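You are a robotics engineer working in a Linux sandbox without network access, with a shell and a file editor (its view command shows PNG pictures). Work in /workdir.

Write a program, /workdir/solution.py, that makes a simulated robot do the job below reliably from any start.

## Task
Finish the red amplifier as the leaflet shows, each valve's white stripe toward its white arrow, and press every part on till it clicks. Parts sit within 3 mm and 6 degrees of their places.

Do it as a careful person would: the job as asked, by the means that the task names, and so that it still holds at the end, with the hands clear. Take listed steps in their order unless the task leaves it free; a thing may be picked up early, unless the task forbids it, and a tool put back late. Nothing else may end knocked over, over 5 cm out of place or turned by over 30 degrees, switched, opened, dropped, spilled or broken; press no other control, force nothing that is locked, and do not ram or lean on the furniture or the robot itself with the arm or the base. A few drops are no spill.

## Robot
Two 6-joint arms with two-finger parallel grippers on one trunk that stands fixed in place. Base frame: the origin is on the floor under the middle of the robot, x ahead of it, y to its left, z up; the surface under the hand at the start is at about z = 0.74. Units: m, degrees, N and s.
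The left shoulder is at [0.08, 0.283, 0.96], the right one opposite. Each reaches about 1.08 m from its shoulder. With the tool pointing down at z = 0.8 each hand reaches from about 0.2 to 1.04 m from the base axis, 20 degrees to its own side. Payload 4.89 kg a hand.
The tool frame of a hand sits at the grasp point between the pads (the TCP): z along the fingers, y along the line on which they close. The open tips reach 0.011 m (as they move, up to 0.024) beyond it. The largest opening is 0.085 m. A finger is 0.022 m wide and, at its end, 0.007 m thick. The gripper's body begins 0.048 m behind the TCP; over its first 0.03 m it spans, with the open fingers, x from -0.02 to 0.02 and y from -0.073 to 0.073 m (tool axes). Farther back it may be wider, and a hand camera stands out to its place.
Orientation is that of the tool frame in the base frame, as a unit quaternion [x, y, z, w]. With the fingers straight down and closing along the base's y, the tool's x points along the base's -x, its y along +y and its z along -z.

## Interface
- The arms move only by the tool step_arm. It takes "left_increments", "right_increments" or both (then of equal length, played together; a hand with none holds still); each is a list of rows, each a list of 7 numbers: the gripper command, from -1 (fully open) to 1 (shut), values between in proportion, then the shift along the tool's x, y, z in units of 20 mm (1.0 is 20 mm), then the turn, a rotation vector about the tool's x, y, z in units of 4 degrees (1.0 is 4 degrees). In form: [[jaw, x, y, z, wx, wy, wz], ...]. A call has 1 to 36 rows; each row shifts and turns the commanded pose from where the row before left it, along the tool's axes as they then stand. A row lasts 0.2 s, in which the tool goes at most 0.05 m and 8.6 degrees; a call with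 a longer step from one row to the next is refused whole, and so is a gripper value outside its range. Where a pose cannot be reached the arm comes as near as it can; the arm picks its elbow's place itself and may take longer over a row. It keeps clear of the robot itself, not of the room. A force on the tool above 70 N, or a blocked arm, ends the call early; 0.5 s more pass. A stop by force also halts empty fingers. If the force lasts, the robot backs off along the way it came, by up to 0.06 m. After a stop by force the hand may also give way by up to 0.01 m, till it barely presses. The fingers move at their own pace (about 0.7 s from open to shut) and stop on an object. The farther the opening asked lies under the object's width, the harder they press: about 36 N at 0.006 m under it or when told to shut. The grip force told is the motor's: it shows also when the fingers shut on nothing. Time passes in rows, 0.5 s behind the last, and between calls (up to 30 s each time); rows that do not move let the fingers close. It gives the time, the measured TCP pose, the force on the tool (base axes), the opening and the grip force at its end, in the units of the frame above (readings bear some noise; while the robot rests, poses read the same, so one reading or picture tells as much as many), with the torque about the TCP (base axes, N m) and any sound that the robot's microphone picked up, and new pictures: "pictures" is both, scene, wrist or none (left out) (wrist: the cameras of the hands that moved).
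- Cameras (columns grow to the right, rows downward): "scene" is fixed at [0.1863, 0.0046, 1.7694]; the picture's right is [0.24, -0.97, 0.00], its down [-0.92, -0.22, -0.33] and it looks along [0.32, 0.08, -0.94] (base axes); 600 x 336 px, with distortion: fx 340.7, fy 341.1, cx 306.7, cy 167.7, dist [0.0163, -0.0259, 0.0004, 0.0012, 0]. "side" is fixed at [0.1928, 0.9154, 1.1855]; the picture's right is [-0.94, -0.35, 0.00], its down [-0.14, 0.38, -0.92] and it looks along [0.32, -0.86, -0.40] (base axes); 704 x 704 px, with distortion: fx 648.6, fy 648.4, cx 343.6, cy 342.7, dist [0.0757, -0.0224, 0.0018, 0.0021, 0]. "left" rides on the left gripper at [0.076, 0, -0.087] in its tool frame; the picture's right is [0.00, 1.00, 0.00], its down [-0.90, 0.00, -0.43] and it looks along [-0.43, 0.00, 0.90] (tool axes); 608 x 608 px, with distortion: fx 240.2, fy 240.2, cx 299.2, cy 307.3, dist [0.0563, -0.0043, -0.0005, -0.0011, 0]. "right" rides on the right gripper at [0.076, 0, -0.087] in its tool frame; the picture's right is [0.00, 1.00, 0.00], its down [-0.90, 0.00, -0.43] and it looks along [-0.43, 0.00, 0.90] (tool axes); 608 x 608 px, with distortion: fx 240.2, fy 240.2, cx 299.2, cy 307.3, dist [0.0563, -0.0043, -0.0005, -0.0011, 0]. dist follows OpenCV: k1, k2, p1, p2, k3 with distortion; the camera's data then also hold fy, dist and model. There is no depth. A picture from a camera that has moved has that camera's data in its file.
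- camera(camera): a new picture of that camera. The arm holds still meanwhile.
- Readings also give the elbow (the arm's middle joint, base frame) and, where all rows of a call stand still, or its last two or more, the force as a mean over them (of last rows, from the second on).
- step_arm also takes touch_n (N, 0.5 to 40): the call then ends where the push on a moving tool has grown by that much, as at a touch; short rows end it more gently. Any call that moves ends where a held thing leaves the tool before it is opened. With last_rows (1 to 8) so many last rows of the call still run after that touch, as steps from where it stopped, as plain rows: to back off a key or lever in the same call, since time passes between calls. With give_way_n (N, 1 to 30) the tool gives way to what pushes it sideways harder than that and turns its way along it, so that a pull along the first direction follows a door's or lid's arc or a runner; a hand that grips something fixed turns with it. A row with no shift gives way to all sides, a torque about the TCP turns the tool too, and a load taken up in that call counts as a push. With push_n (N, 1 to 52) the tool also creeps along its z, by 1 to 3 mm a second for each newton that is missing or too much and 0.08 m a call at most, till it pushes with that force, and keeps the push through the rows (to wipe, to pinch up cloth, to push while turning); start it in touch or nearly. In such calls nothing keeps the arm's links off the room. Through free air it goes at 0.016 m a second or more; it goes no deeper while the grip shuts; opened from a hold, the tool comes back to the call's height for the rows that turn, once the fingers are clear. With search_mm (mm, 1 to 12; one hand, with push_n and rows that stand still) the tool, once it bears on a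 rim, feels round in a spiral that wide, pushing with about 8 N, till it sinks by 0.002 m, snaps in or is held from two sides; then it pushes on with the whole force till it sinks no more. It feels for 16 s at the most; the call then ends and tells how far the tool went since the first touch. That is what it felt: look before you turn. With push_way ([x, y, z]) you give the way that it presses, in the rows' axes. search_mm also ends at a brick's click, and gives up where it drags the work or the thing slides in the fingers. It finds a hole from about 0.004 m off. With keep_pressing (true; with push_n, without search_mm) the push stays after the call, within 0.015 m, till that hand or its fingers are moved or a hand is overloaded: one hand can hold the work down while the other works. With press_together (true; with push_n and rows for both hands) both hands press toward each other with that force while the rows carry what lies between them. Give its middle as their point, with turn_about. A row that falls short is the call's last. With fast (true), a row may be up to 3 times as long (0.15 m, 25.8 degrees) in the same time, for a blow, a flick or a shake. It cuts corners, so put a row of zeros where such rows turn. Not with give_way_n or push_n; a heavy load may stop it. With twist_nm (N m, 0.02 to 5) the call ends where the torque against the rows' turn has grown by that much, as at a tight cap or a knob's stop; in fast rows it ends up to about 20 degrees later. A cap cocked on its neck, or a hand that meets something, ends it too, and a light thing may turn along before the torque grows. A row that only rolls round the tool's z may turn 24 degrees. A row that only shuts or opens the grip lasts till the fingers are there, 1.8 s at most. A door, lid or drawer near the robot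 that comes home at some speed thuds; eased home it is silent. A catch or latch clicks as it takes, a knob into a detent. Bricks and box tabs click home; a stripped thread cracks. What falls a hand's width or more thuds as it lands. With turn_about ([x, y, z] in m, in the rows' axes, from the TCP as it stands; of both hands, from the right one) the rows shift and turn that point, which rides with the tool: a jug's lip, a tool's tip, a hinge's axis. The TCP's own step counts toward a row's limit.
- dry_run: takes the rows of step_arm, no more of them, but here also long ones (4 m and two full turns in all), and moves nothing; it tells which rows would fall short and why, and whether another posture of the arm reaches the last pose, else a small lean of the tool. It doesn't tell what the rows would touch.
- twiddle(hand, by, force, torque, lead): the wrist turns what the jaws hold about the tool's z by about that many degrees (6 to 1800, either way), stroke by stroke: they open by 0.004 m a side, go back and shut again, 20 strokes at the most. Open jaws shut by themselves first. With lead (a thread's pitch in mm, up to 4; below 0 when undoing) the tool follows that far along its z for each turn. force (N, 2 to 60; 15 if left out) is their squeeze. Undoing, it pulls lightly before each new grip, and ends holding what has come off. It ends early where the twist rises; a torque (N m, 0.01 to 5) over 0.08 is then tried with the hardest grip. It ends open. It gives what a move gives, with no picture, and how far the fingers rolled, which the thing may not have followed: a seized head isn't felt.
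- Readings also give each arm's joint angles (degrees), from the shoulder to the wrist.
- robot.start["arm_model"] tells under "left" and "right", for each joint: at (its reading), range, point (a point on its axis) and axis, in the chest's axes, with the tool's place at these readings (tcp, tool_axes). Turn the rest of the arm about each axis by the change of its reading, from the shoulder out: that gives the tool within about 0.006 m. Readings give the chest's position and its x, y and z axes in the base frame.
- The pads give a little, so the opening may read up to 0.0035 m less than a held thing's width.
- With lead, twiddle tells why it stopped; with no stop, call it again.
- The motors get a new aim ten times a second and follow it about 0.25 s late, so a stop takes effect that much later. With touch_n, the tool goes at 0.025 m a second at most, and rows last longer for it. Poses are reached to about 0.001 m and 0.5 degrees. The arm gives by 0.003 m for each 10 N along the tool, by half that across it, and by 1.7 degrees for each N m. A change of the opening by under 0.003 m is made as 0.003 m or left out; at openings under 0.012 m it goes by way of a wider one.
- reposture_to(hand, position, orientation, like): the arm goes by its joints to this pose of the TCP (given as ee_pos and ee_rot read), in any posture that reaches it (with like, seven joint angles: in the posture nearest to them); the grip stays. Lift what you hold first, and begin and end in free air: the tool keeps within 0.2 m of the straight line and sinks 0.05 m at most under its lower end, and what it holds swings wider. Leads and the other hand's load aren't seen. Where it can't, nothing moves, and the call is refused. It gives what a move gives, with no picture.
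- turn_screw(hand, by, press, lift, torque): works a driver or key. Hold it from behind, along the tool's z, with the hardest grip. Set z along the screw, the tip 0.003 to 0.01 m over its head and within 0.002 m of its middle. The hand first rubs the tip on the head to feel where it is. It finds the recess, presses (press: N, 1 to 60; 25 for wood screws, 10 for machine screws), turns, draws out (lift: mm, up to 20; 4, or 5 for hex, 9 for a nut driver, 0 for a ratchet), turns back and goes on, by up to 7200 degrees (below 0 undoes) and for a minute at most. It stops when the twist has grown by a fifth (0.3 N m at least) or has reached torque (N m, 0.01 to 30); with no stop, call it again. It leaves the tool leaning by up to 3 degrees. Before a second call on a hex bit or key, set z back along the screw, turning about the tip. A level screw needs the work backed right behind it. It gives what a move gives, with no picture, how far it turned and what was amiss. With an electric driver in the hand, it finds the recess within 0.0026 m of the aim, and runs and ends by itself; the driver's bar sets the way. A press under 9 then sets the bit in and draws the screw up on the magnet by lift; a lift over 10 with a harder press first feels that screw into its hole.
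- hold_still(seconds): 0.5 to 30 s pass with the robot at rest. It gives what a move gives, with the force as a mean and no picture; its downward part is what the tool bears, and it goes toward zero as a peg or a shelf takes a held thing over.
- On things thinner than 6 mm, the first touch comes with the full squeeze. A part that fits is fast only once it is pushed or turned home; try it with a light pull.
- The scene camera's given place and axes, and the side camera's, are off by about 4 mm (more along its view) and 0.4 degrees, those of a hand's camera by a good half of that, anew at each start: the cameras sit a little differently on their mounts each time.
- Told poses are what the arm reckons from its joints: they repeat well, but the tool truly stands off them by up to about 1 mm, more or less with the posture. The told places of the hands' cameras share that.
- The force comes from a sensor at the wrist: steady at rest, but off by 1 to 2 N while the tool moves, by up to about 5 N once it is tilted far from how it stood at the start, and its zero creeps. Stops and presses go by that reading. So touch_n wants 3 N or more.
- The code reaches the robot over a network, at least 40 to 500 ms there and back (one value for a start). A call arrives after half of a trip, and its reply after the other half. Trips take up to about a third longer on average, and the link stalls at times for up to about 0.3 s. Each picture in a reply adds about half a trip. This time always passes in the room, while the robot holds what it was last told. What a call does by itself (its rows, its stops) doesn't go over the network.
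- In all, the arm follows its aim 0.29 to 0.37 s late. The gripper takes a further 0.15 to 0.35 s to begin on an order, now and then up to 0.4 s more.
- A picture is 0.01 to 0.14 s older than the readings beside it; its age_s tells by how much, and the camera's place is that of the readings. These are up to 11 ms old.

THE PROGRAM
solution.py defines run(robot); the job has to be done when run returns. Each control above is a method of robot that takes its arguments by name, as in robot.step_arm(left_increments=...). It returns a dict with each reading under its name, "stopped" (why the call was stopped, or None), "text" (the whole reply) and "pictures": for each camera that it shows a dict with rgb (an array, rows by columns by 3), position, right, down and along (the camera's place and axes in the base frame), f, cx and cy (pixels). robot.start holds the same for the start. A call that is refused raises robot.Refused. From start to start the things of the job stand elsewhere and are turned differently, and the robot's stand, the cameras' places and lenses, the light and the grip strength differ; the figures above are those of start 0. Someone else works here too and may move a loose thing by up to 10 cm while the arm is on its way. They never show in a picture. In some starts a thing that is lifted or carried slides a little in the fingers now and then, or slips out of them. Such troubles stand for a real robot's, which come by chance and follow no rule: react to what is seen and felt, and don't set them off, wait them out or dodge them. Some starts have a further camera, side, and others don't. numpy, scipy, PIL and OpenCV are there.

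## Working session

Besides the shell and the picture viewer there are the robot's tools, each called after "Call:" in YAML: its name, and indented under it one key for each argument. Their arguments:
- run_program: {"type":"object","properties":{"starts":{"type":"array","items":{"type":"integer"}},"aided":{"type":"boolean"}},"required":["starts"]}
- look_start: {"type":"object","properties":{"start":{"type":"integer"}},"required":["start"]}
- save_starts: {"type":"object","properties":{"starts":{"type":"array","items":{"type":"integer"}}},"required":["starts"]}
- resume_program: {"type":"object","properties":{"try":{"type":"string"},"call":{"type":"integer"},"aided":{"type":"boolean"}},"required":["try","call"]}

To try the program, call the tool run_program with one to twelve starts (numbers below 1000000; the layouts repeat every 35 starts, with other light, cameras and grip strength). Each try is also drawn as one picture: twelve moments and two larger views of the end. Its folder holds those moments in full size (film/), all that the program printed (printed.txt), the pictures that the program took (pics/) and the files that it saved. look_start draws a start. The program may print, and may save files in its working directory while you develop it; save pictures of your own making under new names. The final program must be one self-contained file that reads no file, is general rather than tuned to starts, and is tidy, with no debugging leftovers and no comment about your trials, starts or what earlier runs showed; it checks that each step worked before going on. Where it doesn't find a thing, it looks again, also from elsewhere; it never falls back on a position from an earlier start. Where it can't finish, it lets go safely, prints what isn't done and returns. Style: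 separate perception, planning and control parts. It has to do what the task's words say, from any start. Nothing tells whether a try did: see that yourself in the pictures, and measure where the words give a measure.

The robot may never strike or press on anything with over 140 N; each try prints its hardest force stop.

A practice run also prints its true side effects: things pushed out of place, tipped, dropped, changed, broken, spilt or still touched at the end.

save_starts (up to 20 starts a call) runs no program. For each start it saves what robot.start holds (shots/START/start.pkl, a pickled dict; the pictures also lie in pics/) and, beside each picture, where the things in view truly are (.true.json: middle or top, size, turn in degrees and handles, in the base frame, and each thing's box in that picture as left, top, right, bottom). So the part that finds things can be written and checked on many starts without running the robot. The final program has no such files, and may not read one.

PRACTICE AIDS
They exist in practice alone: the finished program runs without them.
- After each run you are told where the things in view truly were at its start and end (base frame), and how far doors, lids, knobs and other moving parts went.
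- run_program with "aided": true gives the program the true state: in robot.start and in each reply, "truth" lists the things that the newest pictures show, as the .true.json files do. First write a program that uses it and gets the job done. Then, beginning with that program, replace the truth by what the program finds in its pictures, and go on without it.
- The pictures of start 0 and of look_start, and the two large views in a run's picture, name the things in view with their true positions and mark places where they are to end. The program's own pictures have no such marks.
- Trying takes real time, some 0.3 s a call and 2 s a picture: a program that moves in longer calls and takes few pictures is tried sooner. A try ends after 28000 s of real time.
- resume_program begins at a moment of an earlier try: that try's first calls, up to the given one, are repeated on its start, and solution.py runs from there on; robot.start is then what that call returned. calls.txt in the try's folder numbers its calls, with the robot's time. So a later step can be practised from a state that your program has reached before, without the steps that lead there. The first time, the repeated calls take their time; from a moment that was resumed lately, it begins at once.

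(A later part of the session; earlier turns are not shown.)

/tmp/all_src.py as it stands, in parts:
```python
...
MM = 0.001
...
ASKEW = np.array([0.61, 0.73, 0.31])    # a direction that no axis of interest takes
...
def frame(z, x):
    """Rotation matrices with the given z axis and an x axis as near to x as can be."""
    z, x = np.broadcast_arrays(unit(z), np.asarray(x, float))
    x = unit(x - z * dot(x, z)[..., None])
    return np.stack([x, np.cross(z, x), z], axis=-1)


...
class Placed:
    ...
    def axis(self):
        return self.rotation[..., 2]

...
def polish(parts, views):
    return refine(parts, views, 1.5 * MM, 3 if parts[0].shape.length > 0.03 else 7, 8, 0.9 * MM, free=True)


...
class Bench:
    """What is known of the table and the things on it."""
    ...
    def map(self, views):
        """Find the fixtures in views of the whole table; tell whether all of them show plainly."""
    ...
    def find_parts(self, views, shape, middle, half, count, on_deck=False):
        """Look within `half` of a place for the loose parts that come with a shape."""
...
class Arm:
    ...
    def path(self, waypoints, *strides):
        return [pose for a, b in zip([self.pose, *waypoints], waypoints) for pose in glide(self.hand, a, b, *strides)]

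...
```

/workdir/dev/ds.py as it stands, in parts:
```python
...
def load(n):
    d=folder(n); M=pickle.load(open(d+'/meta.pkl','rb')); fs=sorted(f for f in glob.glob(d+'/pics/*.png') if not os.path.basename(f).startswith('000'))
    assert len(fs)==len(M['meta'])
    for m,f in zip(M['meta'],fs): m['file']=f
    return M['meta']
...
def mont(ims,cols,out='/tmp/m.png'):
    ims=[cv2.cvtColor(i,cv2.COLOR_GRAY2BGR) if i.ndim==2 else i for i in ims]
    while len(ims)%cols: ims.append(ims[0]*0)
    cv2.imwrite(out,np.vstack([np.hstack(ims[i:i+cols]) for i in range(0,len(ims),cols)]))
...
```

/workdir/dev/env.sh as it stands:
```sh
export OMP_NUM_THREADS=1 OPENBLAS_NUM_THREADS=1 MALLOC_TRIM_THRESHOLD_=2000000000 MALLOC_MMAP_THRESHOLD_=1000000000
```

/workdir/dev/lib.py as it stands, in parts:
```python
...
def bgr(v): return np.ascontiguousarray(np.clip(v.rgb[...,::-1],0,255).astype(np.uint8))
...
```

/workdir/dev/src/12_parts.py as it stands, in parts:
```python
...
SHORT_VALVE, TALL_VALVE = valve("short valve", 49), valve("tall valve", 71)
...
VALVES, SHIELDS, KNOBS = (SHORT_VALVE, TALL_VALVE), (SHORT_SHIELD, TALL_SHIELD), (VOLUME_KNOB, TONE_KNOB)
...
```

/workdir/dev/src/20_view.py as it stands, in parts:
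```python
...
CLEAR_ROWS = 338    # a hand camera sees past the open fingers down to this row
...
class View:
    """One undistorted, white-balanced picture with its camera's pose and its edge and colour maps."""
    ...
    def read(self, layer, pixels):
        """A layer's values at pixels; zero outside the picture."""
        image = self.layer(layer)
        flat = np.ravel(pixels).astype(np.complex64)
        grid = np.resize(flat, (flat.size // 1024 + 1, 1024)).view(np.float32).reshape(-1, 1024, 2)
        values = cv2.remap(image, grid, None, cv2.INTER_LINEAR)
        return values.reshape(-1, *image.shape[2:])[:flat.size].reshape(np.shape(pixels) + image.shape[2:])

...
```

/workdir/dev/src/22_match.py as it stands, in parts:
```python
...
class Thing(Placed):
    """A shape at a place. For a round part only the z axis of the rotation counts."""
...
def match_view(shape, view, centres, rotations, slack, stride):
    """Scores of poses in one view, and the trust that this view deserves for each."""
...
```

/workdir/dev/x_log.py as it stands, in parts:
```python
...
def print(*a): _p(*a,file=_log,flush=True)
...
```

View /workdir/runs/021_start19/film.png

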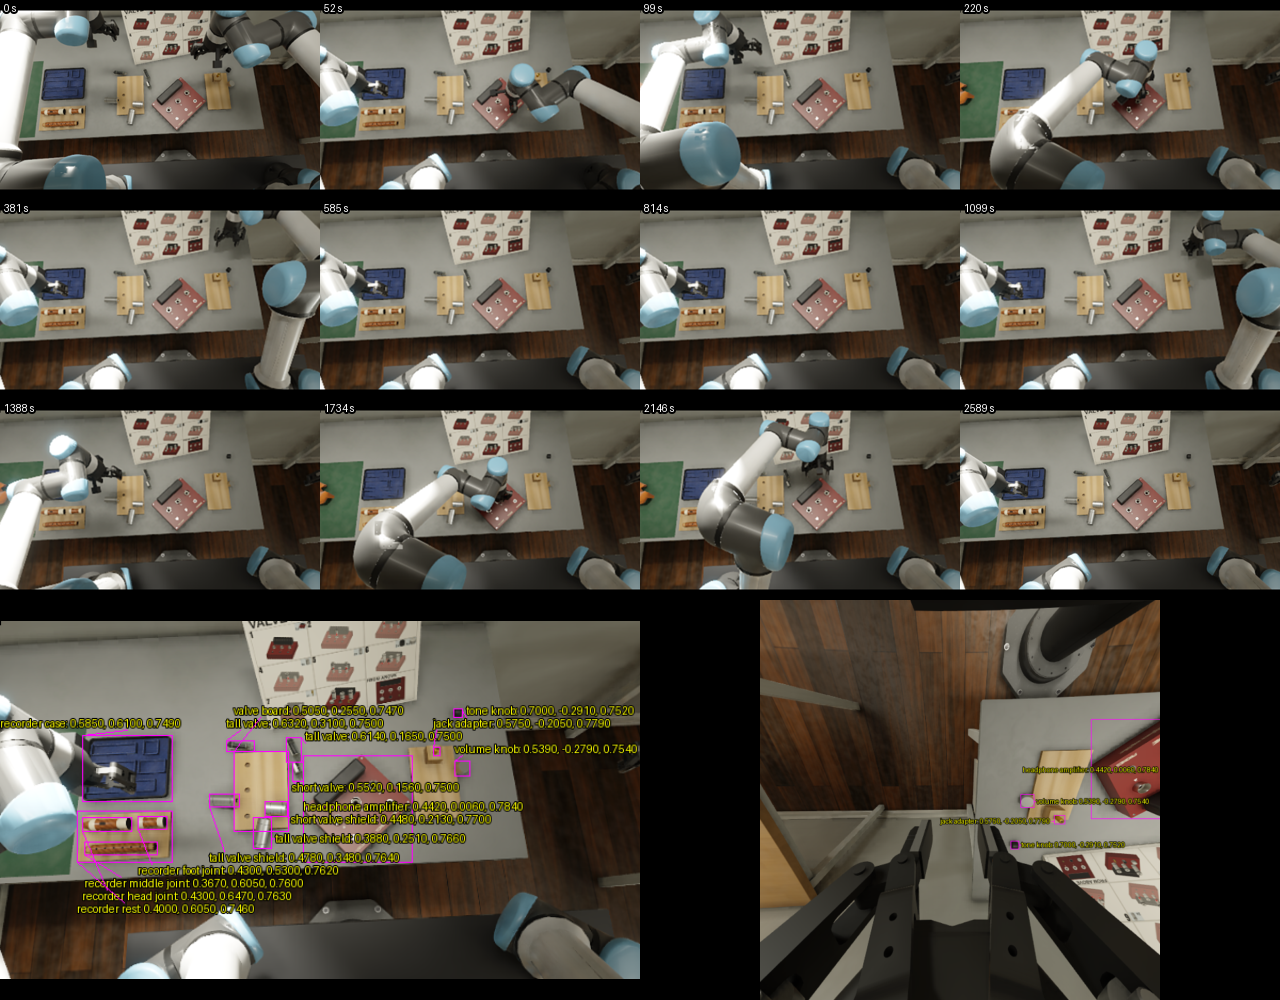

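```bash
cd /workdir; ls runs/021_start19/pics | head -50; cat dev/x3.py dev/x_log.py; cat dev/lib.py | head -80; cat dev/ds.py
```

```text
000_left.json
000_left.png
000_right.json
000_right.png
000_scene.json
000_scene.png
000_side.json
000_side.png
007_left.json
007_left.png
010_left.json
010_left.png
017_right.json
017_right.png
021_right.json
021_right.png
028_left.json
028_left.png
031_left.json
031_left.png
035_left.json
035_left.png
042_right.json
042_right.png
045_right.json
045_right.png
049_right.json
049_right.png
057_left.json
057_left.png
060_left.json
060_left.png
068_right.json
068_right.png
071_right.json
071_right.png
077_left.json
077_left.png
081_left.json
081_left.png
085_left.json
085_left.png
088_left.json
088_left.png
092_left.json
092_left.png
095_left.json
095_left.png
099_left.json
099_left.png

import time, traceback
TRUTH={}; NPIC=[0]; NCALL=[0]; REC=[]; CLOCK=[0]
TN={'short valve':'short valve','tall valve':'tall valve','short shield':'short valve shield','tall shield':'tall valve shield','volume knob':'volume knob','tone knob':'tone knob','jack adapter':'jack adapter','amplifier':'headphone amplifier'}
class Spy:
    def __init__(s,r): s.r=r; s.start=r.start; s.Refused=r.Refused
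    def __getattr__(s,k):
        def f(**kw):
            NCALL[0]+=1; x=getattr(s.r,k)(**kw); CLOCK[0]=x.get('time_s') or CLOCK[0]
            if k=='camera':
                NPIC[0]+=1; seen={}
                for t in x.get('truth') or []: seen.setdefault(t['name'],[]).append(t)
                TRUTH.update(seen)
            if k=='step_arm' and (x.get('heard') or x['stopped'] and kw.get('touch_n',12)>6): print('      ! call',NCALL[0],x.get('heard'),(x['stopped'] or '')[:130])
            return x
        return f
def tr(p):
    T=TRUTH.get(TN[p.shape.name])
    if not T: return ''
    t=min(T,key=lambda t:np.linalg.norm(t['centre']-p.centre)); e=(p.centre-t['centre'])*1000
    if p.shape is AMPLIFIER: return 'err %s %.1f'%(e[:2].round(1),wrap(bearing_of(p.rotation[:,0])-t['yaw']))
    return 'err %s tilt %s yaw %s'%(e.round(1),t['tilt'],t['yaw'])
def ds(x):
    if isinstance(x,Thing): return '%s %s %s %.2f'%(x.shape.name,(x.centre*1000).round(1),x.axis.round(2),x.score)
    if isinstance(x,Arm): return x.hand
    if isinstance(x,Grasp): return 'grasp w%.0f o%.0f m%.1f %s axis %s'%(x.width*1000,x.opening*1000,x.merit,'firm' if x.firm else 'LOOSE',x.pose.axis.round(2))
    if isinstance(x,(Seat,Shape)): return x.name
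    return str(x)
def hook(cls,name,after):
    f=getattr(cls,name)
    def g(self,*a,**k):
        c=NCALL[0]; r=f(self,*a,**k); print('  [%d-%d p%d t%.0f] %s'%(c,NCALL[0],NPIC[0],CLOCK[0],name),after(self,r,*a)); return r
    setattr(cls,name,g)
hook(Job,'map_table',lambda j,r:' '.join('%.2f'%t.score for t in j.bench.fixtures[:2]+j.bench.boards)+' '+tr(j.bench.amplifier))
hook(Job,'calibrate',lambda j,r,a:'%s %s %s'%(a.hand,(a.mount*[1e3,1e3,1e3,57,57,57]).round(1),tr(j.bench.amplifier)))
hook(Job,'search',lambda j,r,s,e:'%s %d '%(s.name,e)+' | '.join('%s %.2f'%(p.shape.name,p.score) for p in j.bench.parts))
hook(Job,'look_closely',lambda j,r,a,g,d:'%s %s %s'%(a.hand,ds(r) if r else 'NOT '+ds(g),tr(r or g)))
hook(Job,'pick',lambda j,r,a,p:'%s %s width %.1f'%(a.hand,ds(r),a.width*1000))
hook(Job,'put_down',lambda j,r,a:ds(j.bench.laid))
hook(Job,'hand_over',lambda j,r,a:'%s %s'%(ds(r),r and ds(r.held)))
hook(Job,'inspect',lambda j,r,a:'%s %s x%.0f %s'%(a.hand,ds(a.held),bearing_of(a.held.rotation[:,0]),tr(a.pose@a.held)))
hook(Job,'check_amplifier',lambda j,r,a,v:'%.2f %s'%(score_of(j.bench.amplifier,v[-1:]),tr(j.bench.amplifier)))
hook(Job,'press_home',lambda j,r,a,s:r)
hook(Job,'fit',lambda j,r,a,s:r)
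hook(Job,'recover',lambda j,r:'')
_feel=Arm.feel
def feel(s,goal,force=4.0,step=0.004):
    r=_feel(s,goal,force,step)
    if step<0.003 or r: print('      feel',force,r,((s.pose.centre-goal.centre)*1000).round(1),s.read('ft_force').round(0))
    return r
Arm.feel=feel
_look=Arm.look
def look(s,*a):
    v=_look(s,*a); v.info=dict(n=NPIC[0],hand=s.hand,mount=s.mount.copy()); return v
Arm.look=look
_fih=fit_in_hand
def fit_in_hand(held,views):
    told=[(v.told,v.info) for v in views]; r=_fih(held,views)
    REC.append(dict(kind='hand',prior=(held.shape.name,held.centre,held.rotation),out=(r.shape.name,r.centre,r.rotation),views=told,truth=dict(TRUTH)))
    pickle.dump(REC,open('rec.pkl','wb')); return r
_hu=head_up
def head_up(k,v):
    print('      holes %.2f %.2f'%(hole_contrast(k,v),hole_contrast(flipped(k),v))); return _hu(k,v)
_run=run
def run(robot):
    t=time.time()
    try: _run(Spy(robot))
    except Exception: print(traceback.format_exc())
    print('END real %.0f cpu %.0f sim %.0f calls %d pics %d'%(time.time()-t,time.process_time(),CLOCK[0],NCALL[0],NPIC[0]))


_log=open('log.txt','w'); _p=print
def print(*a): _p(*a,file=_log,flush=True)
np.set_printoptions(precision=4, suppress=True, linewidth=200)
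import pickle
import glob
_src=''.join(open(f).read() for f in sorted(glob.glob('/workdir/dev/src/*.py')))
open('/tmp/all_src.py','w').write(_src)
exec(compile(_src,'/tmp/all_src.py','exec'))
from ds import *
import time
def bgr(v): return np.ascontiguousarray(np.clip(v.rgb[...,::-1],0,255).astype(np.uint8))
def show_field(f):
    h=(np.degrees(np.arctan2(f[...,1],f[...,0]))%360/2).astype(np.uint8); m=np.clip(np.hypot(f[...,0],f[...,1])*255,0,255).astype(np.uint8)
    return cv2.cvtColor(np.dstack([h,h*0+170,m]),cv2.COLOR_HSV2BGR)
CAL=pickle.load(open('/workdir/dev/calib.pkl','rb'))
def views(n,M,hand,prefix): return [View(picture(m),CAL[n,m['hand']][2]) for m in sel(M,hand,prefix)]
def plane(v,o,ex,ey,w,h,res):
    u=np.arange(-w/2,w/2+1e-9,res); t=np.arange(h/2,-h/2-1e-9,-res)
    px=v.project(np.asarray(o)+u[None,:,None]*ex+t[:,None,None]*ey); m=px.real.astype('f4'),px.imag.astype('f4')
    return cv2.remap(v.rgb[...,::-1].copy(),*m,cv2.INTER_CUBIC),cv2.remap(v.valid,*m,cv2.INTER_LINEAR)
def fixtures(n): return [Thing(s,*p) for s,p in zip((AMPLIFIER,LEAFLET,VALVE_BOARD,KNOB_BOARD),pickle.load(open('/workdir/dev/fix.pkl','rb'))[n])]
TN={'short valve':SHORT_VALVE,'tall valve':TALL_VALVE,'short valve shield':SHORT_SHIELD,'tall valve shield':TALL_SHIELD,'volume knob':VOLUME_KNOB,'tone knob':TONE_KNOB,'jack adapter':JACK}
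def draw(im,v,t,col=(0,255,0),k=1):
    R=frame(t.axis,v.eye-t.centre+1e-6) if t.shape.radius else t.rotation
    s=t.shape.cues['edge']; e=(v.eye-t.centre)@R; s=s[(s[:,6]*e[2]>=s[:,2]*s[:,6])&(s[:,7]>0)]
    for p in v.project(t.centre+s[:,:3]@R.T): cv2.circle(im,(int(p.real*k*16+(k-1)*8),int(p.imag*k*16+(k-1)*8)),12,col,-1,cv2.LINE_AA,4)
SH={s.name:s for s in KIT}
def patches(n):
    out=[]
    for d in pickle.load(open('/workdir/dev/patch.pkl','rb'))[n]:
        p=Patch.__new__(Patch); p.__dict__=d; out.append(p)
    return out
import glob,pickle,cv2,numpy as np,os
np.set_printoptions(precision=4,suppress=True,linewidth=200)
STARTS=list(range(105,140))
def folder(n): return sorted(glob.glob(f'/workdir/runs/01[4-7]_start{n}'))[-1]
def load(n):
    d=folder(n); M=pickle.load(open(d+'/meta.pkl','rb')); fs=sorted(f for f in glob.glob(d+'/pics/*.png') if not os.path.basename(f).startswith('000'))
    assert len(fs)==len(M['meta'])
    for m,f in zip(M['meta'],fs): m['file']=f
    return M['meta']
def picture(m):
    p=dict(m['cam']); p['rgb']=cv2.imread(m['file'])[...,::-1].copy(); return p
def sel(meta,hand,prefix): return [m for m in meta if (hand is None or m['hand']==hand) and m['name'].startswith(prefix)]
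def truth(meta,name,first=None):
    best=[]
    for m in ([first] if first else [])+meta:
        t=[x for x in m['truth'] if x['name']==name]
        if len(t)>len(best): best=t
    return best
def mont(ims,cols,out='/tmp/m.png'):
    ims=[cv2.cvtColor(i,cv2.COLOR_GRAY2BGR) if i.ndim==2 else i for i in ims]
    while len(ims)%cols: ims.append(ims[0]*0)
    cv2.imwrite(out,np.vstack([np.hstack(ims[i:i+cols]) for i in range(0,len(ims),cols)]))
def label(im,t,y=12): 
    im=np.ascontiguousarray(im); cv2.putText(im,str(t),(3,y),0,0.45,(0,0,0),3); cv2.putText(im,str(t),(3,y),0,0.45,(0,255,255),1); return im
```

```bash
cd /workdir/dev; cat src/26_held.py src/32_grasp.py src/34_plan.py
```

```text
def symmetry(views, centre, axis, half_width, half_length):
    """How well the edges that run along an axis mirror each other about it, in all views alike."""
    marks = 0
    for view in views:
        across = np.linspace(-half_width, half_width, 81)[:, None] * unit(np.cross(axis, view.eye - centre))
        points = centre + across + np.linspace(-half_length, half_length, 40)[:, None, None] * axis
        pixels = view.project(points)
        along = (view.project(points + MM * axis) - pixels) ** 2
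        edge = view.read(("blurred", "edge", 0.6), pixels)
        marks += np.maximum(-(edge[..., 0] * along.real + edge[..., 1] * along.imag) / np.abs(along), 0) / len(views)
    return np.mean(marks * marks[:, ::-1])


def centre_cameras(views):
    """Take out the sideways error of the camera that views a gripper: the fingers are mirror images."""
    between = [view for view in views if abs(unit(view.eye)[1]) < 0.3]

    def evenness(shift):
        for view in views:
            view.set_mount(np.array([shift, 0, 0, 0, 0, 0]))
        return symmetry(between, np.zeros(3), UP, 0.035, 0.025)

    evenness(max(np.arange(-4, 4.05, 0.1) * MM, key=evenness))


def between_pads(part, slides, swings):
    """Poses that a part takes as it slides (x, z) and swings between the pads, in the tool frame."""
    moves = np.array(list(product(*slides, swings)))
    return part.centre * [1, 0, 1] + moves[:, [0, 0, 1]] * [1, 0, 1], turn([0, 1, 0], moves[:, 2]) @ part.rotation


def fit_in_hand(held, views):
    """What the fingers hold and how, from views all round it in the tool frame."""
    centre_cameras(views)
    held = replace(held, rotation=frame(held.axis * [1, 0, 1], [0, 1, 0]))
    family = next((shapes for shapes in (VALVES, SHIELDS) if held.shape in shapes), [held.shape])
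    found = []
    for shape, seed in product(family, [held] if held.shape in KNOBS else [held, flipped(held)]):
        part = replace(seed, shape=shape)
        for slide, swing, steps in ((18 * MM, 45, 13), (3 * MM, 8, 7), (MM, 3, 5)):
            steps = np.linspace(-1, 1, steps)
            centres, rotations = between_pads(part, [slide * steps] * 2, swing * steps)
            scores = match(shape, views, centres, rotations, max(slide / 8, MM))
            scores -= 2 * np.linalg.norm(centres - held.centre, axis=1) + 0.001 * angle_between(rotations[:, :, 2], held.axis) ** 0.75
            part = Thing(shape, centres[scores.argmax()], rotations[scores.argmax()], scores.max())
        found.append(part)
    part = max(found, key=lambda part: part.score)
    if abs(part.axis[2]) > 0.9:
        side_on = [view for view in views if abs(unit(view.eye)[1]) > 0.3]
        for slide, swing in ((2.4 * MM, 3), (0.4 * MM, 1)):
            steps = np.linspace(-1, 1, 9)
            centres, rotations = between_pads(part, [slide * steps, [0]], swing * steps)
            axes = rotations[:, :, 2]
            scores = [symmetry(side_on, *pose, part.shape.radius + 2 * MM, part.shape.length / 2) for pose in zip(centres, axes)]
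            best = np.argmax(scores / (1 + (angle_between(axes, held.axis) / 10) ** 2))
            part = replace(part, centre=centres[best], rotation=rotations[best])
    return part


def find_stripe(valve, views):
    """The valve turned so that its x axis points to its white stripe; the score tells how plainly that shows."""
    h, angles = valve.shape.length / 2, np.arange(360.0)
    points = valve.at(10.6 * MM * direction(angles)[:, None] + np.arange(20.5 * MM - h, h - 0.015, MM)[:, None] * UP)
    total, weight = np.zeros(360), np.full(360, 0.3)
    for view in views:
        pixels = view.project(points)
        clear = view.read("clear", pixels)
        light = view.read("light", pixels).sum(1) / np.maximum(clear.sum(1), 0.1)
        band = [np.mean([np.roll(light, -k) for k in range(*span)], 0) for span in ((-30, -20), (-18, -8), (9, 19), (21, 31))]
        facing = dot(direction(angles), unit(valve.local(view.eye) * [1, 1, 0]))
        trust = np.maximum(facing - 0.5, 0) * 2 * np.minimum(clear.sum(1) / 3, 1)
        total += trust * (band[1] + band[2] - band[0] - band[3] - np.abs(band[1] - band[2])) / 2
        weight += trust
    contrast = total / weight
    return replace(valve.rolled(angles[contrast.argmax()]), score=contrast.max())


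def hole_contrast(knob, views):
    """How much darker the middle of a knob's head is than the ring round it; a doubtful value if no view faces it."""
    contrasts = []
    for view in views:
        if dot(unit(view.eye - knob.centre), knob.axis) > 0.55:
            ring, middle = (view.read("light", view.project(knob.at(radius * direction(np.arange(0, 360, 20.0)) + 9 * MM * UP)))
                            for radius in (7.5 * MM, 1.5 * MM))
            contrasts.append(np.log((np.median(ring) + 3) / (np.median(middle) + 3)))
    return np.mean(contrasts or [0.25])


def head_up(knob, views):
    """The knob with its ends told apart: the foot has the hole."""
    return min(knob, flipped(knob), key=lambda way: hole_contrast(way, views))

@dataclass
class Grasp:
    pose: Pose
    width: float
    opening: float
    merit: float
    firm: bool    # fit for working on the part; else it only serves to lay the part out in the open


def top_grip(shape):
    """How far down from its head a part is best gripped, and how far at the least."""
    best, least = {SHORT_VALVE: (22, 17), TALL_VALVE: (32, 20), SHORT_SHIELD: (22, 14), TALL_SHIELD: (30, 14),
                   JACK: (16, 11)}.get(shape, (13, 8))
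    return best * MM, least * MM


def tool_on(spin, pitch, along, depth, width):
    """Tool poses in a round part's frame. Pitch 0 comes from the head, 90 from the side that spin names.

    The fingers' middle line meets the part's axis at `along`, and their tips end `depth` past that point.
    """
    z, y = -direction(spin, pitch), direction(np.add(spin, 90))
    centre = np.multiply.outer(along, UP) + z * np.asarray(depth - tip_reach(width))[..., None]
    return Pose(centre, frame(z, np.cross(y, z)))


def end_grasps(shape, end):
    """Grasps of a standing part by the end that is up (1 for the head): poses, width, worths and firmness."""
    best, least = top_grip(shape)
    if end < 0:
        best, least = np.clip(shape.length - least - 2 * MM, 7 * MM, 0.03), 7 * MM
    spin, lean, depth = np.array(list(product(range(0, 180, 15), (0, 14, -14, 27, -27), np.linspace(least, best, 4)))).T
    poses = tool_on(spin, 90 - 90 * end + lean, end * (shape.length - depth) / 2, depth / 2, 2 * shape.radius)
    return poses, 2 * shape.radius, 6 * depth / best - (lean != 0) * (3 + 0.05 * np.abs(lean)), lean == 0


def side_grasps(shape):
    """Grasps across a lying part. A firm one is deep and leaves the head free for the other hand."""
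    h, (best, least) = shape.length / 2, top_grip(shape)
    rows, foot = [], -h + 7 * MM * (shape in VALVES)
    frees = [*np.linspace(least, min(best + 0.012, shape.length - 9 * MM), 5) + 2 * MM, least / 2, -2 * MM, -7 * MM]
    for spin, pitch, depth, free in product((0, 10, -10, 18, -18, 25, -25, 31, -31), (90, 72, 108, 125),
                                            np.array([9, 7, 5, 3, 1]) * MM, frees):
        sine, slant = np.sin(np.radians(pitch)), abs(np.tan(np.radians(pitch - 90)))
        along = h - free - 11 * MM / sine - slant * (depth if pitch > 90 else shape.radius + 8 * MM)
        touch = min(along + 11 * MM / sine, h) - max(along - 11 * MM / sine, foot)
        firm = depth > 2.5 * MM and free > least
        if touch > min(12 * MM, 0.35 * shape.length):
            rows.append((spin, pitch, along, depth, firm, 0.8 * min(depth / MM, 6) + 0.1 * touch / MM
                         + (2 * min(free / best, 1) if firm else -2) - 0.03 * abs(pitch - 90) - 0.02 * abs(spin)))
    spin, pitch, along, depth, firm, worth = np.array(rows).T
    return tool_on(spin, pitch, along, depth, 2 * shape.radius), 2 * shape.radius, worth, firm > 0


def length_grasps(shape):
    """Grasps of a lying part by its two ends, for where something close beside it bars the fingers."""
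    spin, aside, depth = np.array(list(product(range(-36, 37, 12), np.arange(-6, 7, 2) * MM, np.array([8, 6, 4]) * MM))).T
    poses = tool_on(spin, 90, 0 * depth, depth, shape.length).rolled(90.0)
    worth = 0.6 * np.minimum(depth / MM, 6) - 0.02 * np.abs(spin) - 0.15 * np.abs(aside / MM)
    return poses.shifted(poses.rotation[:, :, 0] * aside[:, None]), shape.length, worth, depth < 0


def plan_grasps(hand, part, fixtures, parts, tried=(), give=0.0):
    """Grasps of a part that keep clear of everything else, or within `give` of clear; the best come first.

    Those that are like one that was tried count for less.
    """
    fixtures, near, parts = ([thing for thing in things if thing is not part and thing.distance(part.centre) < span]
                             for things, span in ((fixtures, 0.5), (fixtures, 0.12), (parts, 0.12)))
    standing = abs(part.axis[2]) > 0.65
    kinds = [end_grasps(part.shape, np.sign(part.axis[2]))] if standing else [side_grasps(part.shape), length_grasps(part.shape)]
    grasps = []
    for (inner, width, worth, firm), roll in product(kinds, (0.0, 180.0)):
        poses = (Pose(part.centre, frame(part.axis, UP + MM * ASKEW)) @ inner).rolled(roll)
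        reach = np.minimum(reach_margin(hand, poses), reach_margin(hand, poses.ahead(-0.06)))
        body = np.minimum(room(poses, BODY_BALLS, fixtures + parts) - 2 * MM, arm_room(hand, poses, fixtures)) + give
        worth = worth + 0.1 * np.minimum(reach, 15) - 0.02 * angle_between(poses.axis, -UP)
        for old in tried:
            worth -= 4 * np.exp(-np.sum(((poses.centre - old.centre) / 0.006) ** 2, 1)
                                - np.sum((poses.rotation - old.rotation) ** 2, (1, 2)) / 0.15)
        usable = (reach > 0) & (body > 0)
        poses, worth, firm = poses[usable], worth[usable], firm[usable]

        def finger_room(opening, back):
            balls, way = finger_balls(opening), poses.ahead(-back)
            return np.minimum(room(way, balls, near), room(way, balls, parts) + 0.7 * MM) + give

        shut = np.minimum(finger_room(width, 0), body[usable])
        for opening in np.minimum(width + np.array([16, 11, 7]) * MM, FULLY_OPEN):
            gap = np.min([shut] + [finger_room(opening, back) for back in (0, 0.012, 0.03)], axis=0) / MM
            merit = worth + 1.5 * np.minimum(gap, 2) + 0.3 * np.minimum(gap, 6) + 0.15 * (opening - width) / MM
            grasps += [Grasp(poses[i], width, opening, merit[i], firm[i]) for i in np.flatnonzero(gap > 0.2)]
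    return sorted(grasps, key=lambda grasp: -grasp.merit)[:40]


@dataclass
class Seat:
    """Where a part goes, in the amplifier's frame, and how it meets its place."""
    name: str
    part: Thing     # a valve's x axis points to its stripe
    entry: float    # this far over its seat, the part begins to pass what takes it
    caught: float   # if it first touches lower than this, it is in and only wants pressing


def seat(name, shape, x, y, z, entry, caught):
    return Seat(name, Thing(shape, np.array([x, y, z]) * MM, turn(UP, -90.0)), entry * MM, caught * MM)


STEPS = [
    seat("short valve", SHORT_VALVE, 0, SOCKET_Y, 60.5, 20, 6),
    seat("first tall valve", TALL_VALVE, -64, SOCKET_Y, 71.5, 20, 6),
    seat("second tall valve", TALL_VALVE, 64, SOCKET_Y, 71.5, 20, 6),
    seat("short shield", SHORT_SHIELD, 0, SOCKET_Y, 68, 46, 8),
    seat("first tall shield", TALL_SHIELD, -64, SOCKET_Y, 79, 68, 8),
    seat("second tall shield", TALL_SHIELD, 64, SOCKET_Y, 79, 68, 8),
    seat("volume knob", VOLUME_KNOB, -64, CONTROL_Y, 54, 13, 8),
    seat("tone knob", TONE_KNOB, 0, CONTROL_Y, 54, 13, 8),
    seat("jack adapter", JACK, 64, CONTROL_Y, 42, 32, 20),
]
PECKS = [radius * MM * direction(bearing) for radius, count in ((0, 1), (1.6, 6), (3.2, 10))
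         for bearing in np.arange(count) * 360 / count]    # shifts to try where a part stands on the rim


def usable(hand, poses, balls, things, gap):
    """Which poses the arm reaches with the given gap between the tool and the things."""
    return (reach_margin(hand, poses) > 2) & (room(poses, balls, things) > gap) & (arm_room(hand, poses, things) > 0)


def viewing_pose(target, toward, distance, bearing):
    """The tool pose whose camera sees a target from a direction, in the middle of its clear field."""
    rotation = frame(-np.asarray(toward), bearing)
    return Pose(target + unit(toward) * np.asarray(distance)[..., None] - rotation @ CAMERA, rotation)


def plan_vantages(hand, target, distance, bearing, lean, things, yaw=180.0):
    """Tool poses for a look at a target, as near as can be to the wish, with nothing in the way."""
    swing, tilt, farther, spin = np.array(list(product(
        (0, 25, -25, 50, -50, 90, -90), (1, 0.6, 0.2), (1, 1.15, 1.35, 1.6), range(-180, 180, 45)))).T
    toward = direction(bearing + swing, lean * tilt)
    poses = viewing_pose(target, toward, distance * farther, direction(yaw + spin))
    sight = clearance(target + toward[:, None] * np.linspace(0.03, 0.15, 7)[:, None], things).min(1)
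    cost = np.abs(swing) / 50 + 2 * (1 - tilt) + 4 * farther + np.abs(spin) / 150 - 100 * np.minimum(sight, 0.015)
    good = usable(hand, poses, gripper_balls(FULLY_OPEN), things, 0.02)
    return [poses[i] for i in np.argsort(cost) if good[i]][:12]


def meeting_places(hand):
    """Poses in free air for a part on which both hands work, the handiest first.

    The z axis leans toward the hand, and the x axis points to the other one.
    """
    side = SIDE[hand]
    for lean, swing, z, x, y in product((45, 25, 65, 90), (0, 25, -25), (0.95, 1.03), (0.48, 0.4, 0.58), (0, 0.1, -0.1)):
        yield Pose(np.array([x, y, z]), turn(UP, swing) @ frame(direction(90 * side, lean), [0, -side, 0.01]))


def plan_showings(hand, held, things):
    """Four poses, a quarter turn apart, in which a hand shows its part, and one for the other hand to look from."""
    balls = gripper_balls(FULLY_OPEN)
    for place in meeting_places(hand):
        tool = Pose(place.centre, frame(-place.axis, place.rotation[:, 0])).ahead(-held.centre[2])
        roll = posture(hand, tool)[2]
        shows = tool.rolled(SIDE[hand] * (roll - np.sort(wrap(roll + np.arange(0, 360, 90))).clip(-171, 171)))
        shows.centre = np.tile(tool.centre, (4, 1))
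        viewer = viewing_pose(place.centre, place.rotation[:, 0], 0.13, place.axis)
        if usable(hand, shows, balls, things, 0.03).all() and usable(OTHER[hand], viewer, balls, things, 0.02):
            yield list(shows), viewer


def is_upright(held):
    """Whether a part sits in the fingers as it is to be fitted: along the tool, head in, and deep enough."""
    depth = tip_reach(2 * held.shape.radius) - held.centre[2] + held.shape.length / 2
    best, least = top_grip(held.shape)
    return held.axis[2] < -0.98 and abs(held.centre[0]) < 7 * MM and least - 3 * MM < depth < best + 7 * MM


def plan_handovers(hand, held, things):
    """Poses of the giving and the taking hand, which grips from the head, across the giver's fingers."""
    shape, (best, least) = held.shape, top_grip(held.shape)
    part = Pose(held.centre, frame(held.axis, np.cross([0, np.copysign(1, held.axis[0]), 0], held.axis)))
    fingers = finger_balls(2 * shape.radius)
    points = part.local(fingers[:, :3])
    near = np.abs(points[:, 0]) < shape.radius + 0.02
    depth = min(best, shape.length / 2 - np.max(points[near, 2] + fingers[near, 3]) - 2 * MM)
    if depth < least - 2 * MM:
        return
    grips = part @ tool_on(np.array([90, -90]), 0, np.full(2, shape.length / 2), depth, 2 * shape.radius)
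    balls = gripper_balls(0.06)
    for place in meeting_places(OTHER[hand]):
        giver = place @ part.inverse()
        for taker in sorted(giver @ grips, key=lambda pose: pose.rotation[0, 0]):
            if usable(hand, giver, balls, things, 0.03) and usable(OTHER[hand], taker, balls, things, 0.03) \
                    and room(taker, balls, [Balls(giver, BODY_BALLS)]) > 0:
                yield giver, taker


def plan_fittings(hand, held, place, things):
    """Poses of a part in its place, turned as it may be, that leave the hand room; the best come first."""
    rolls = np.array([0, 1, -1, 2, -2.0]) if held.shape in VALVES else np.arange(0, 360, 15.0)
    poses = Pose(place.centre, place.rotation).rolled(rolls) @ held.inverse()
    gap = np.min([room(poses.ahead(-back), gripper_balls(2 * held.shape.radius + 0.012), things) for back in (0, 0.04)], 0)
    reach = reach_margin(hand, poses)
    merit = np.minimum(gap, 0.012) / MM + 0.1 * np.minimum(reach, 30) if len(rolls) > 5 else -np.abs(rolls)
    good = (reach > 0) & (gap > -4 * MM) & (arm_room(hand, poses, things) > 0)
    return [rolls[i] for i in np.argsort(-merit) if good[i]]


def plan_layings(hand, held, opening, spots, things):
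    """Tool poses that set a held part down on one of the spots: standing if it is held along the tool, else lying."""
    standing = abs(held.axis[2]) > 0.8
    up = -np.sign(held.axis[2]) * held.axis if standing else held.axis * held.axis[2] - UP
    rest = Pose(held.centre, frame(up, [1, 0.01, 0]))
    for spot in spots:
        height = held.shape.length / 2 if standing else held.shape.radius
        poses = Pose(spot + height * UP, turn(UP, np.arange(0, 360, 30.0))) @ rest.inverse()
        good = usable(hand, poses.shifted(0.02 * UP), gripper_balls(opening), things, 0.008)
        yield from sorted(poses[good], key=lambda pose: -reach_margin(hand, pose))[:2]
```

```bash
cd /workdir; python -c "
import cv2,glob,numpy as np
fs=sorted(f for f in glob.glob('runs/021_start19/pics/*.png') if '/000' not in f)
print(fs[14:18])
ims=[cv2.imread(f)[:380] for f in fs[14:18]]
cv2.imwrite('/tmp/m.png',np.vstack([np.hstack(ims[:2]),np.hstack(ims[2:])]))
"; cat runs/021_start19/pics/092_left.json; cat dev/src/50_arm.py
```

```text
['runs/021_start19/pics/077_left.png', 'runs/021_start19/pics/081_left.png', 'runs/021_start19/pics/085_left.png', 'runs/021_start19/pics/088_left.png']
{"position": [0.4199, -0.0596, 1.0305], "right": [0.0028, 0.974, 0.2262], "down": [0.9526, -0.0714, 0.2955], "along": [0.3041, 0.2147, -0.9281], "f": 240.2, "cx": 299.2, "cy": 307.3, "fy": 240.2, "dist": [0.0563, -0.0043, -0.0005, -0.0011, 0], "model": "radial", "age_s": 0.117}

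# ---------------------------------------------------------------------------------------------
# Control
# ---------------------------------------------------------------------------------------------

HEADROOM = 0.125    # nothing but the leaflet stands higher over the table


class Setback(Exception):
    """A step did not work out; it may be tried again."""


class Arm:
    """One arm with its gripper and camera. Every move starts from the pose that was last measured."""

    def __init__(self, robot, hand):
        self.robot, self.hand, self.reply = robot, hand, robot.start
        self.opening = FULLY_OPEN
        self.mount = np.zeros(6)
        self.held = None    # the part in the fingers, placed in the tool frame
        self.clicks = 0

    def read(self, name):
        return np.array(self.reply[f"{self.hand}_{name}"], float)

    @property
    def pose(self):
        return Pose(self.read("ee_pos"), Rotation.from_quat(self.read("ee_rot")).as_matrix())

    @property
    def width(self):
        return float(np.clip(self.read("gripper_width"), 0, FULLY_OPEN))

    @property
    def balls(self):
        return np.vstack([gripper_balls(self.width), *([part_balls(self.held)] if self.held else [])])

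    def rows(self, poses):
        jaw, rows = 1 - 2 * self.opening / FULLY_OPEN, []
        for before, after in zip([self.pose, *poses], poses):
            step = before.inverse() @ after
            rows.append([jaw, *step.centre / 0.02, *Rotation.from_matrix(step.rotation).as_rotvec(degrees=True) / 4])
        return np.array(rows).tolist()

    def play(self, poses, **options):
        """Go through poses; tell whether the robot stopped early."""
        rows = self.rows(list(poses))
        for first in range(0, len(rows), 36):
            self.reply = self.robot.step_arm(**{f"{self.hand}_increments": rows[first:first + 36]}, **options)
            self.clicks += any(sound in str(self.reply.get("heard")) for sound in ("snap", "click"))
            if self.held and self.width < 4 * MM:
                name, self.held = self.held.shape.name, None
                raise Setback(f"the {name} slipped out of the {self.hand} hand")
            if self.reply["stopped"]:
                return True
        return False

    def path(self, waypoints, *strides):
        return [pose for a, b in zip([self.pose, *waypoints], waypoints) for pose in glide(self.hand, a, b, *strides)]

    def can_follow(self, waypoints):
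        try:
            answer = self.robot.dry_run(**{f"{self.hand}_increments": self.rows(self.path(waypoints, 0.12, 30))})
        except self.robot.Refused:
            return False
        return "fall short" not in answer["text"]

    def move(self, *waypoints):
        """Go through free air: briskly where the tool is high or backs away, else ready to stop at a touch."""
        poses, balls = self.path(waypoints), self.balls

        def is_risky(step):
            before, after = step
            way = unit(after.centre - before.centre)
            return room(after, balls, []) < HEADROOM and way[2] < 0.95 and dot(way, after.axis) > -0.95

        for risky, steps in groupby(zip([self.pose, *poses], poses), is_risky):
            if self.play([after for _, after in steps], **({"touch_n": 12} if risky else {})):
                raise Setback(f"the {self.hand} arm was stopped on its way: {self.reply['stopped']}")
        if np.linalg.norm(self.pose.centre - waypoints[-1].centre) > 0.012:
            raise Setback(f"the {self.hand} arm fell short")

    def travel(self, goals, things):
        """Go to the first of the goals to which there is a clear way; tell which it was."""
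        for index, goal in enumerate(goals):
            for route in plan_routes(self.hand, self.pose, goal, self.balls, things):
                if self.can_follow(route):
                    self.move(*route)
                    return index
        raise Setback(f"the {self.hand} arm found no clear way")

    def settle(self, goal):
        """Go to a pose nearby and take out what error is left."""
        for _ in range(3):
            error = self.pose.inverse() @ goal
            if np.linalg.norm(error.centre) < 0.25 * MM and Rotation.from_matrix(error.rotation).magnitude() < 0.004:
                return
            self.move(goal)

    def feel(self, goal, force=4.0, step=0.004):
        """Go toward a pose; tell whether the tool touched something on the way."""
        return self.play(self.path([goal], step), touch_n=force)

    def press(self, goal, force=30.0):
        """Press toward a pose, which the arm's give keeps it from, and ease off; tell whether something clicked."""
        clicks, unloaded = self.clicks, self.read("ft_force")
        self.feel(goal, force, 0.002)
        for _ in range(3):
            load = (self.read("ft_force") - unloaded)[2]
            if load > 3:
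                self.play([self.pose.shifted(UP * load / 3500)])
        return self.clicks > clicks

    def grip(self, opening):
        self.opening = float(np.clip(opening, 0, FULLY_OPEN))
        self.play([self.pose])

    def take(self, part, width):
        """Shut the fingers on a part, if they meet something of the right width."""
        opening = self.opening
        self.grip(0)
        if not -4 * MM < self.width - width < 4 * MM:
            self.grip(opening)
            raise Setback(f"the {self.hand} hand missed the {part.shape.name}")
        self.held = self.pose.inverse() @ part

    def let_go(self, play=0.014):
        """Open the fingers a little; tell where the part was left."""
        part, self.held = self.pose @ self.held, None
        self.grip(self.width + play)
        return part

    def look(self, rows=CLEAR_ROWS):
        return View(self.robot.camera(camera=self.hand)["pictures"][self.hand], self.mount, rows)
```

View /tmp/m.png

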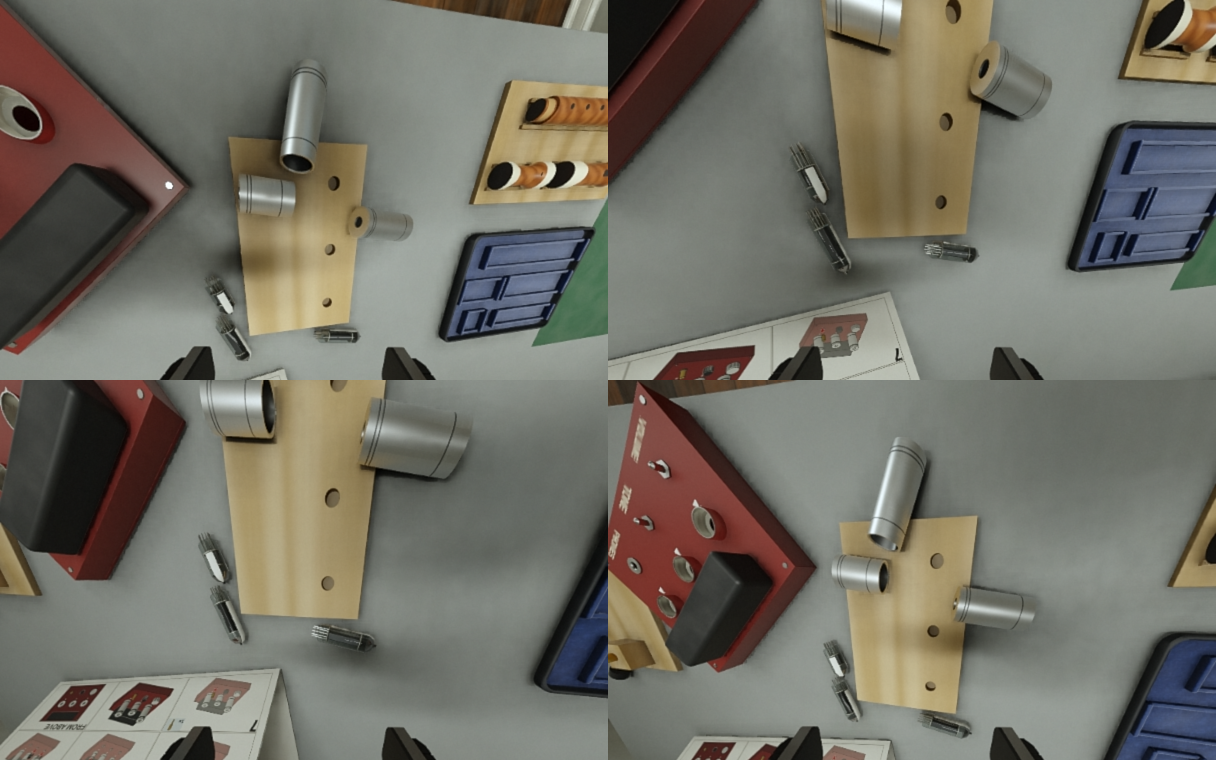

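```bash
cd /workdir/dev; cat > rp.py <<'E'
from lib import *
import json,re
class Run:
    def __init__(s,d):
        s.d='/workdir/runs/'+d; s.fs=sorted((f for f in glob.glob(s.d+'/pics/*.png') if '/000_' not in f),key=lambda f:int(os.path.basename(f).split('_')[0]))
        s.log=open(s.d+'/log.txt').read(); s.mount={}
        for h,m in re.findall(r'calibrate (\w+) \[([^\]]*)\]',s.log): s.mount[h]=np.array(m.split(),float)/[1e3,1e3,1e3,57,57,57]
    def pic(s,n):
        f=s.fs[n-1]; p=json.load(open(f[:-4]+'.json')); p['rgb']=cv2.imread(f)[...,::-1].copy(); return p
    def view(s,n,rows=CLEAR_ROWS):
        h=s.fs[n-1].split('_')[-1][:-4]; return View(s.pic(n),s.mount[h],rows)
    def bench(s,ns=(11,12,13,14)):
        b=Bench(); b.map([s.view(n) for n in ns]); return b
    def rec(s): return pickle.load(open(s.d+'/rec.pkl','rb'))
def d(p): return '%s %s %s %.2f'%(p.shape.name,(p.centre*1000).round(0),p.axis.round(2),p.score)
E
cat > t30.py <<'E'
from rp import *
r=Run('021_start19'); b=r.bench()
vs=[r.view(n) for n in (15,16,17,18,11,12)]
t=time.time(); views,g=b.find_parts(vs,SHORT_VALVE,b.valve_board.centre,0.3,12); print(time.time()-t)
for p in sorted(b.candidates,key=lambda p:-p.score):
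    if p.shape in VALVES: print(d(p),'*' if p in b.parts else '')
for sh,c,ax in ((SHORT_VALVE,[.552,.156,.7505],[.93,.36,0]),(TALL_VALVE,[.614,.165,.7505],[.93,.36,0])):
    for s in (1,-1):
        p=polish([Thing(sh,np.array(c),frame(s*np.array(ax),ASKEW))],views)[0]; print(d(p),[round(match_view(sh,v,p.centre[None],p.rotation[None],MM,1)[0][0],2) for v in views],[round(match_view(sh,v,p.centre[None],p.rotation[None],MM,1)[1][0],2) for v in views])
mont([bgr(v)*np.uint8(v.valid)[...,None] for v in views],2)
E
. ./env.sh; python t30.py
```

```text
12.57609224319458
tall valve [632. 310. 751.] [ 0.19  0.98 -0.  ] 0.52 *
tall valve [635. 310. 749.] [0.09 1.   0.04] 0.43 
tall valve [613. 166. 752.] [ 0.93  0.35 -0.06] 0.27 *
tall valve [388. 251. 770.] [-0.97  0.22 -0.1 ] 0.18 
tall valve [388. 251. 770.] [-0.97  0.22 -0.1 ] 0.18 
short valve [639. 321. 753.] [-0.19  0.97 -0.16] 0.16 
tall valve [389. 246. 766.] [ 0.94 -0.26  0.22] 0.15 
short valve [631. 321. 752.] [0.33 0.94 0.03] 0.12 
tall valve [388. 248. 770.] [ 0.93 -0.34  0.13] 0.12 
tall valve [616. 167. 750.] [-0.92 -0.39  0.05] 0.12 
short valve [551. 156. 750.] [ 0.93  0.36 -0.02] 0.03 [np.float32(-0.1), np.float32(0.19), np.float32(0.07), np.float32(0.15), np.float32(0.05), np.float32(-0.1)] [np.float64(3.34), np.float64(3.54), np.float64(3.0), np.float64(2.87), np.float64(2.24), np.float64(2.11)]
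short valve [554. 158. 751.] [-0.95 -0.28  0.1 ] -0.06 [np.float32(0.02), np.float32(-0.15), np.float32(-0.1), np.float32(-0.05), np.float32(-0.04), np.float32(0.04)] [np.float64(3.34), np.float64(3.56), np.float64(3.02), np.float64(2.88), np.float64(2.25), np.float64(2.11)]
tall valve [613. 165. 751.] [ 0.94  0.35 -0.06] 0.26 [np.float32(-0.42), np.float32(0.21), np.float32(0.46), np.float32(-0.09), np.float32(0.25), np.float32(0.3)] [np.float64(0.0), np.float64(3.5), np.float64(3.02), np.float64(0.52), np.float64(2.26), np.float64(1.99)]
tall valve [616. 165. 749.] [-0.95 -0.3   0.1 ] 0.11 [np.float32(-0.02), np.float32(-0.17), np.float32(0.32), np.float32(0.14), np.float32(0.21), np.float32(0.19)] [np.float64(0.0), np.float64(3.48), np.float64(3.0), np.float64(0.29), np.float64(2.26), np.float64(1.91)]
```

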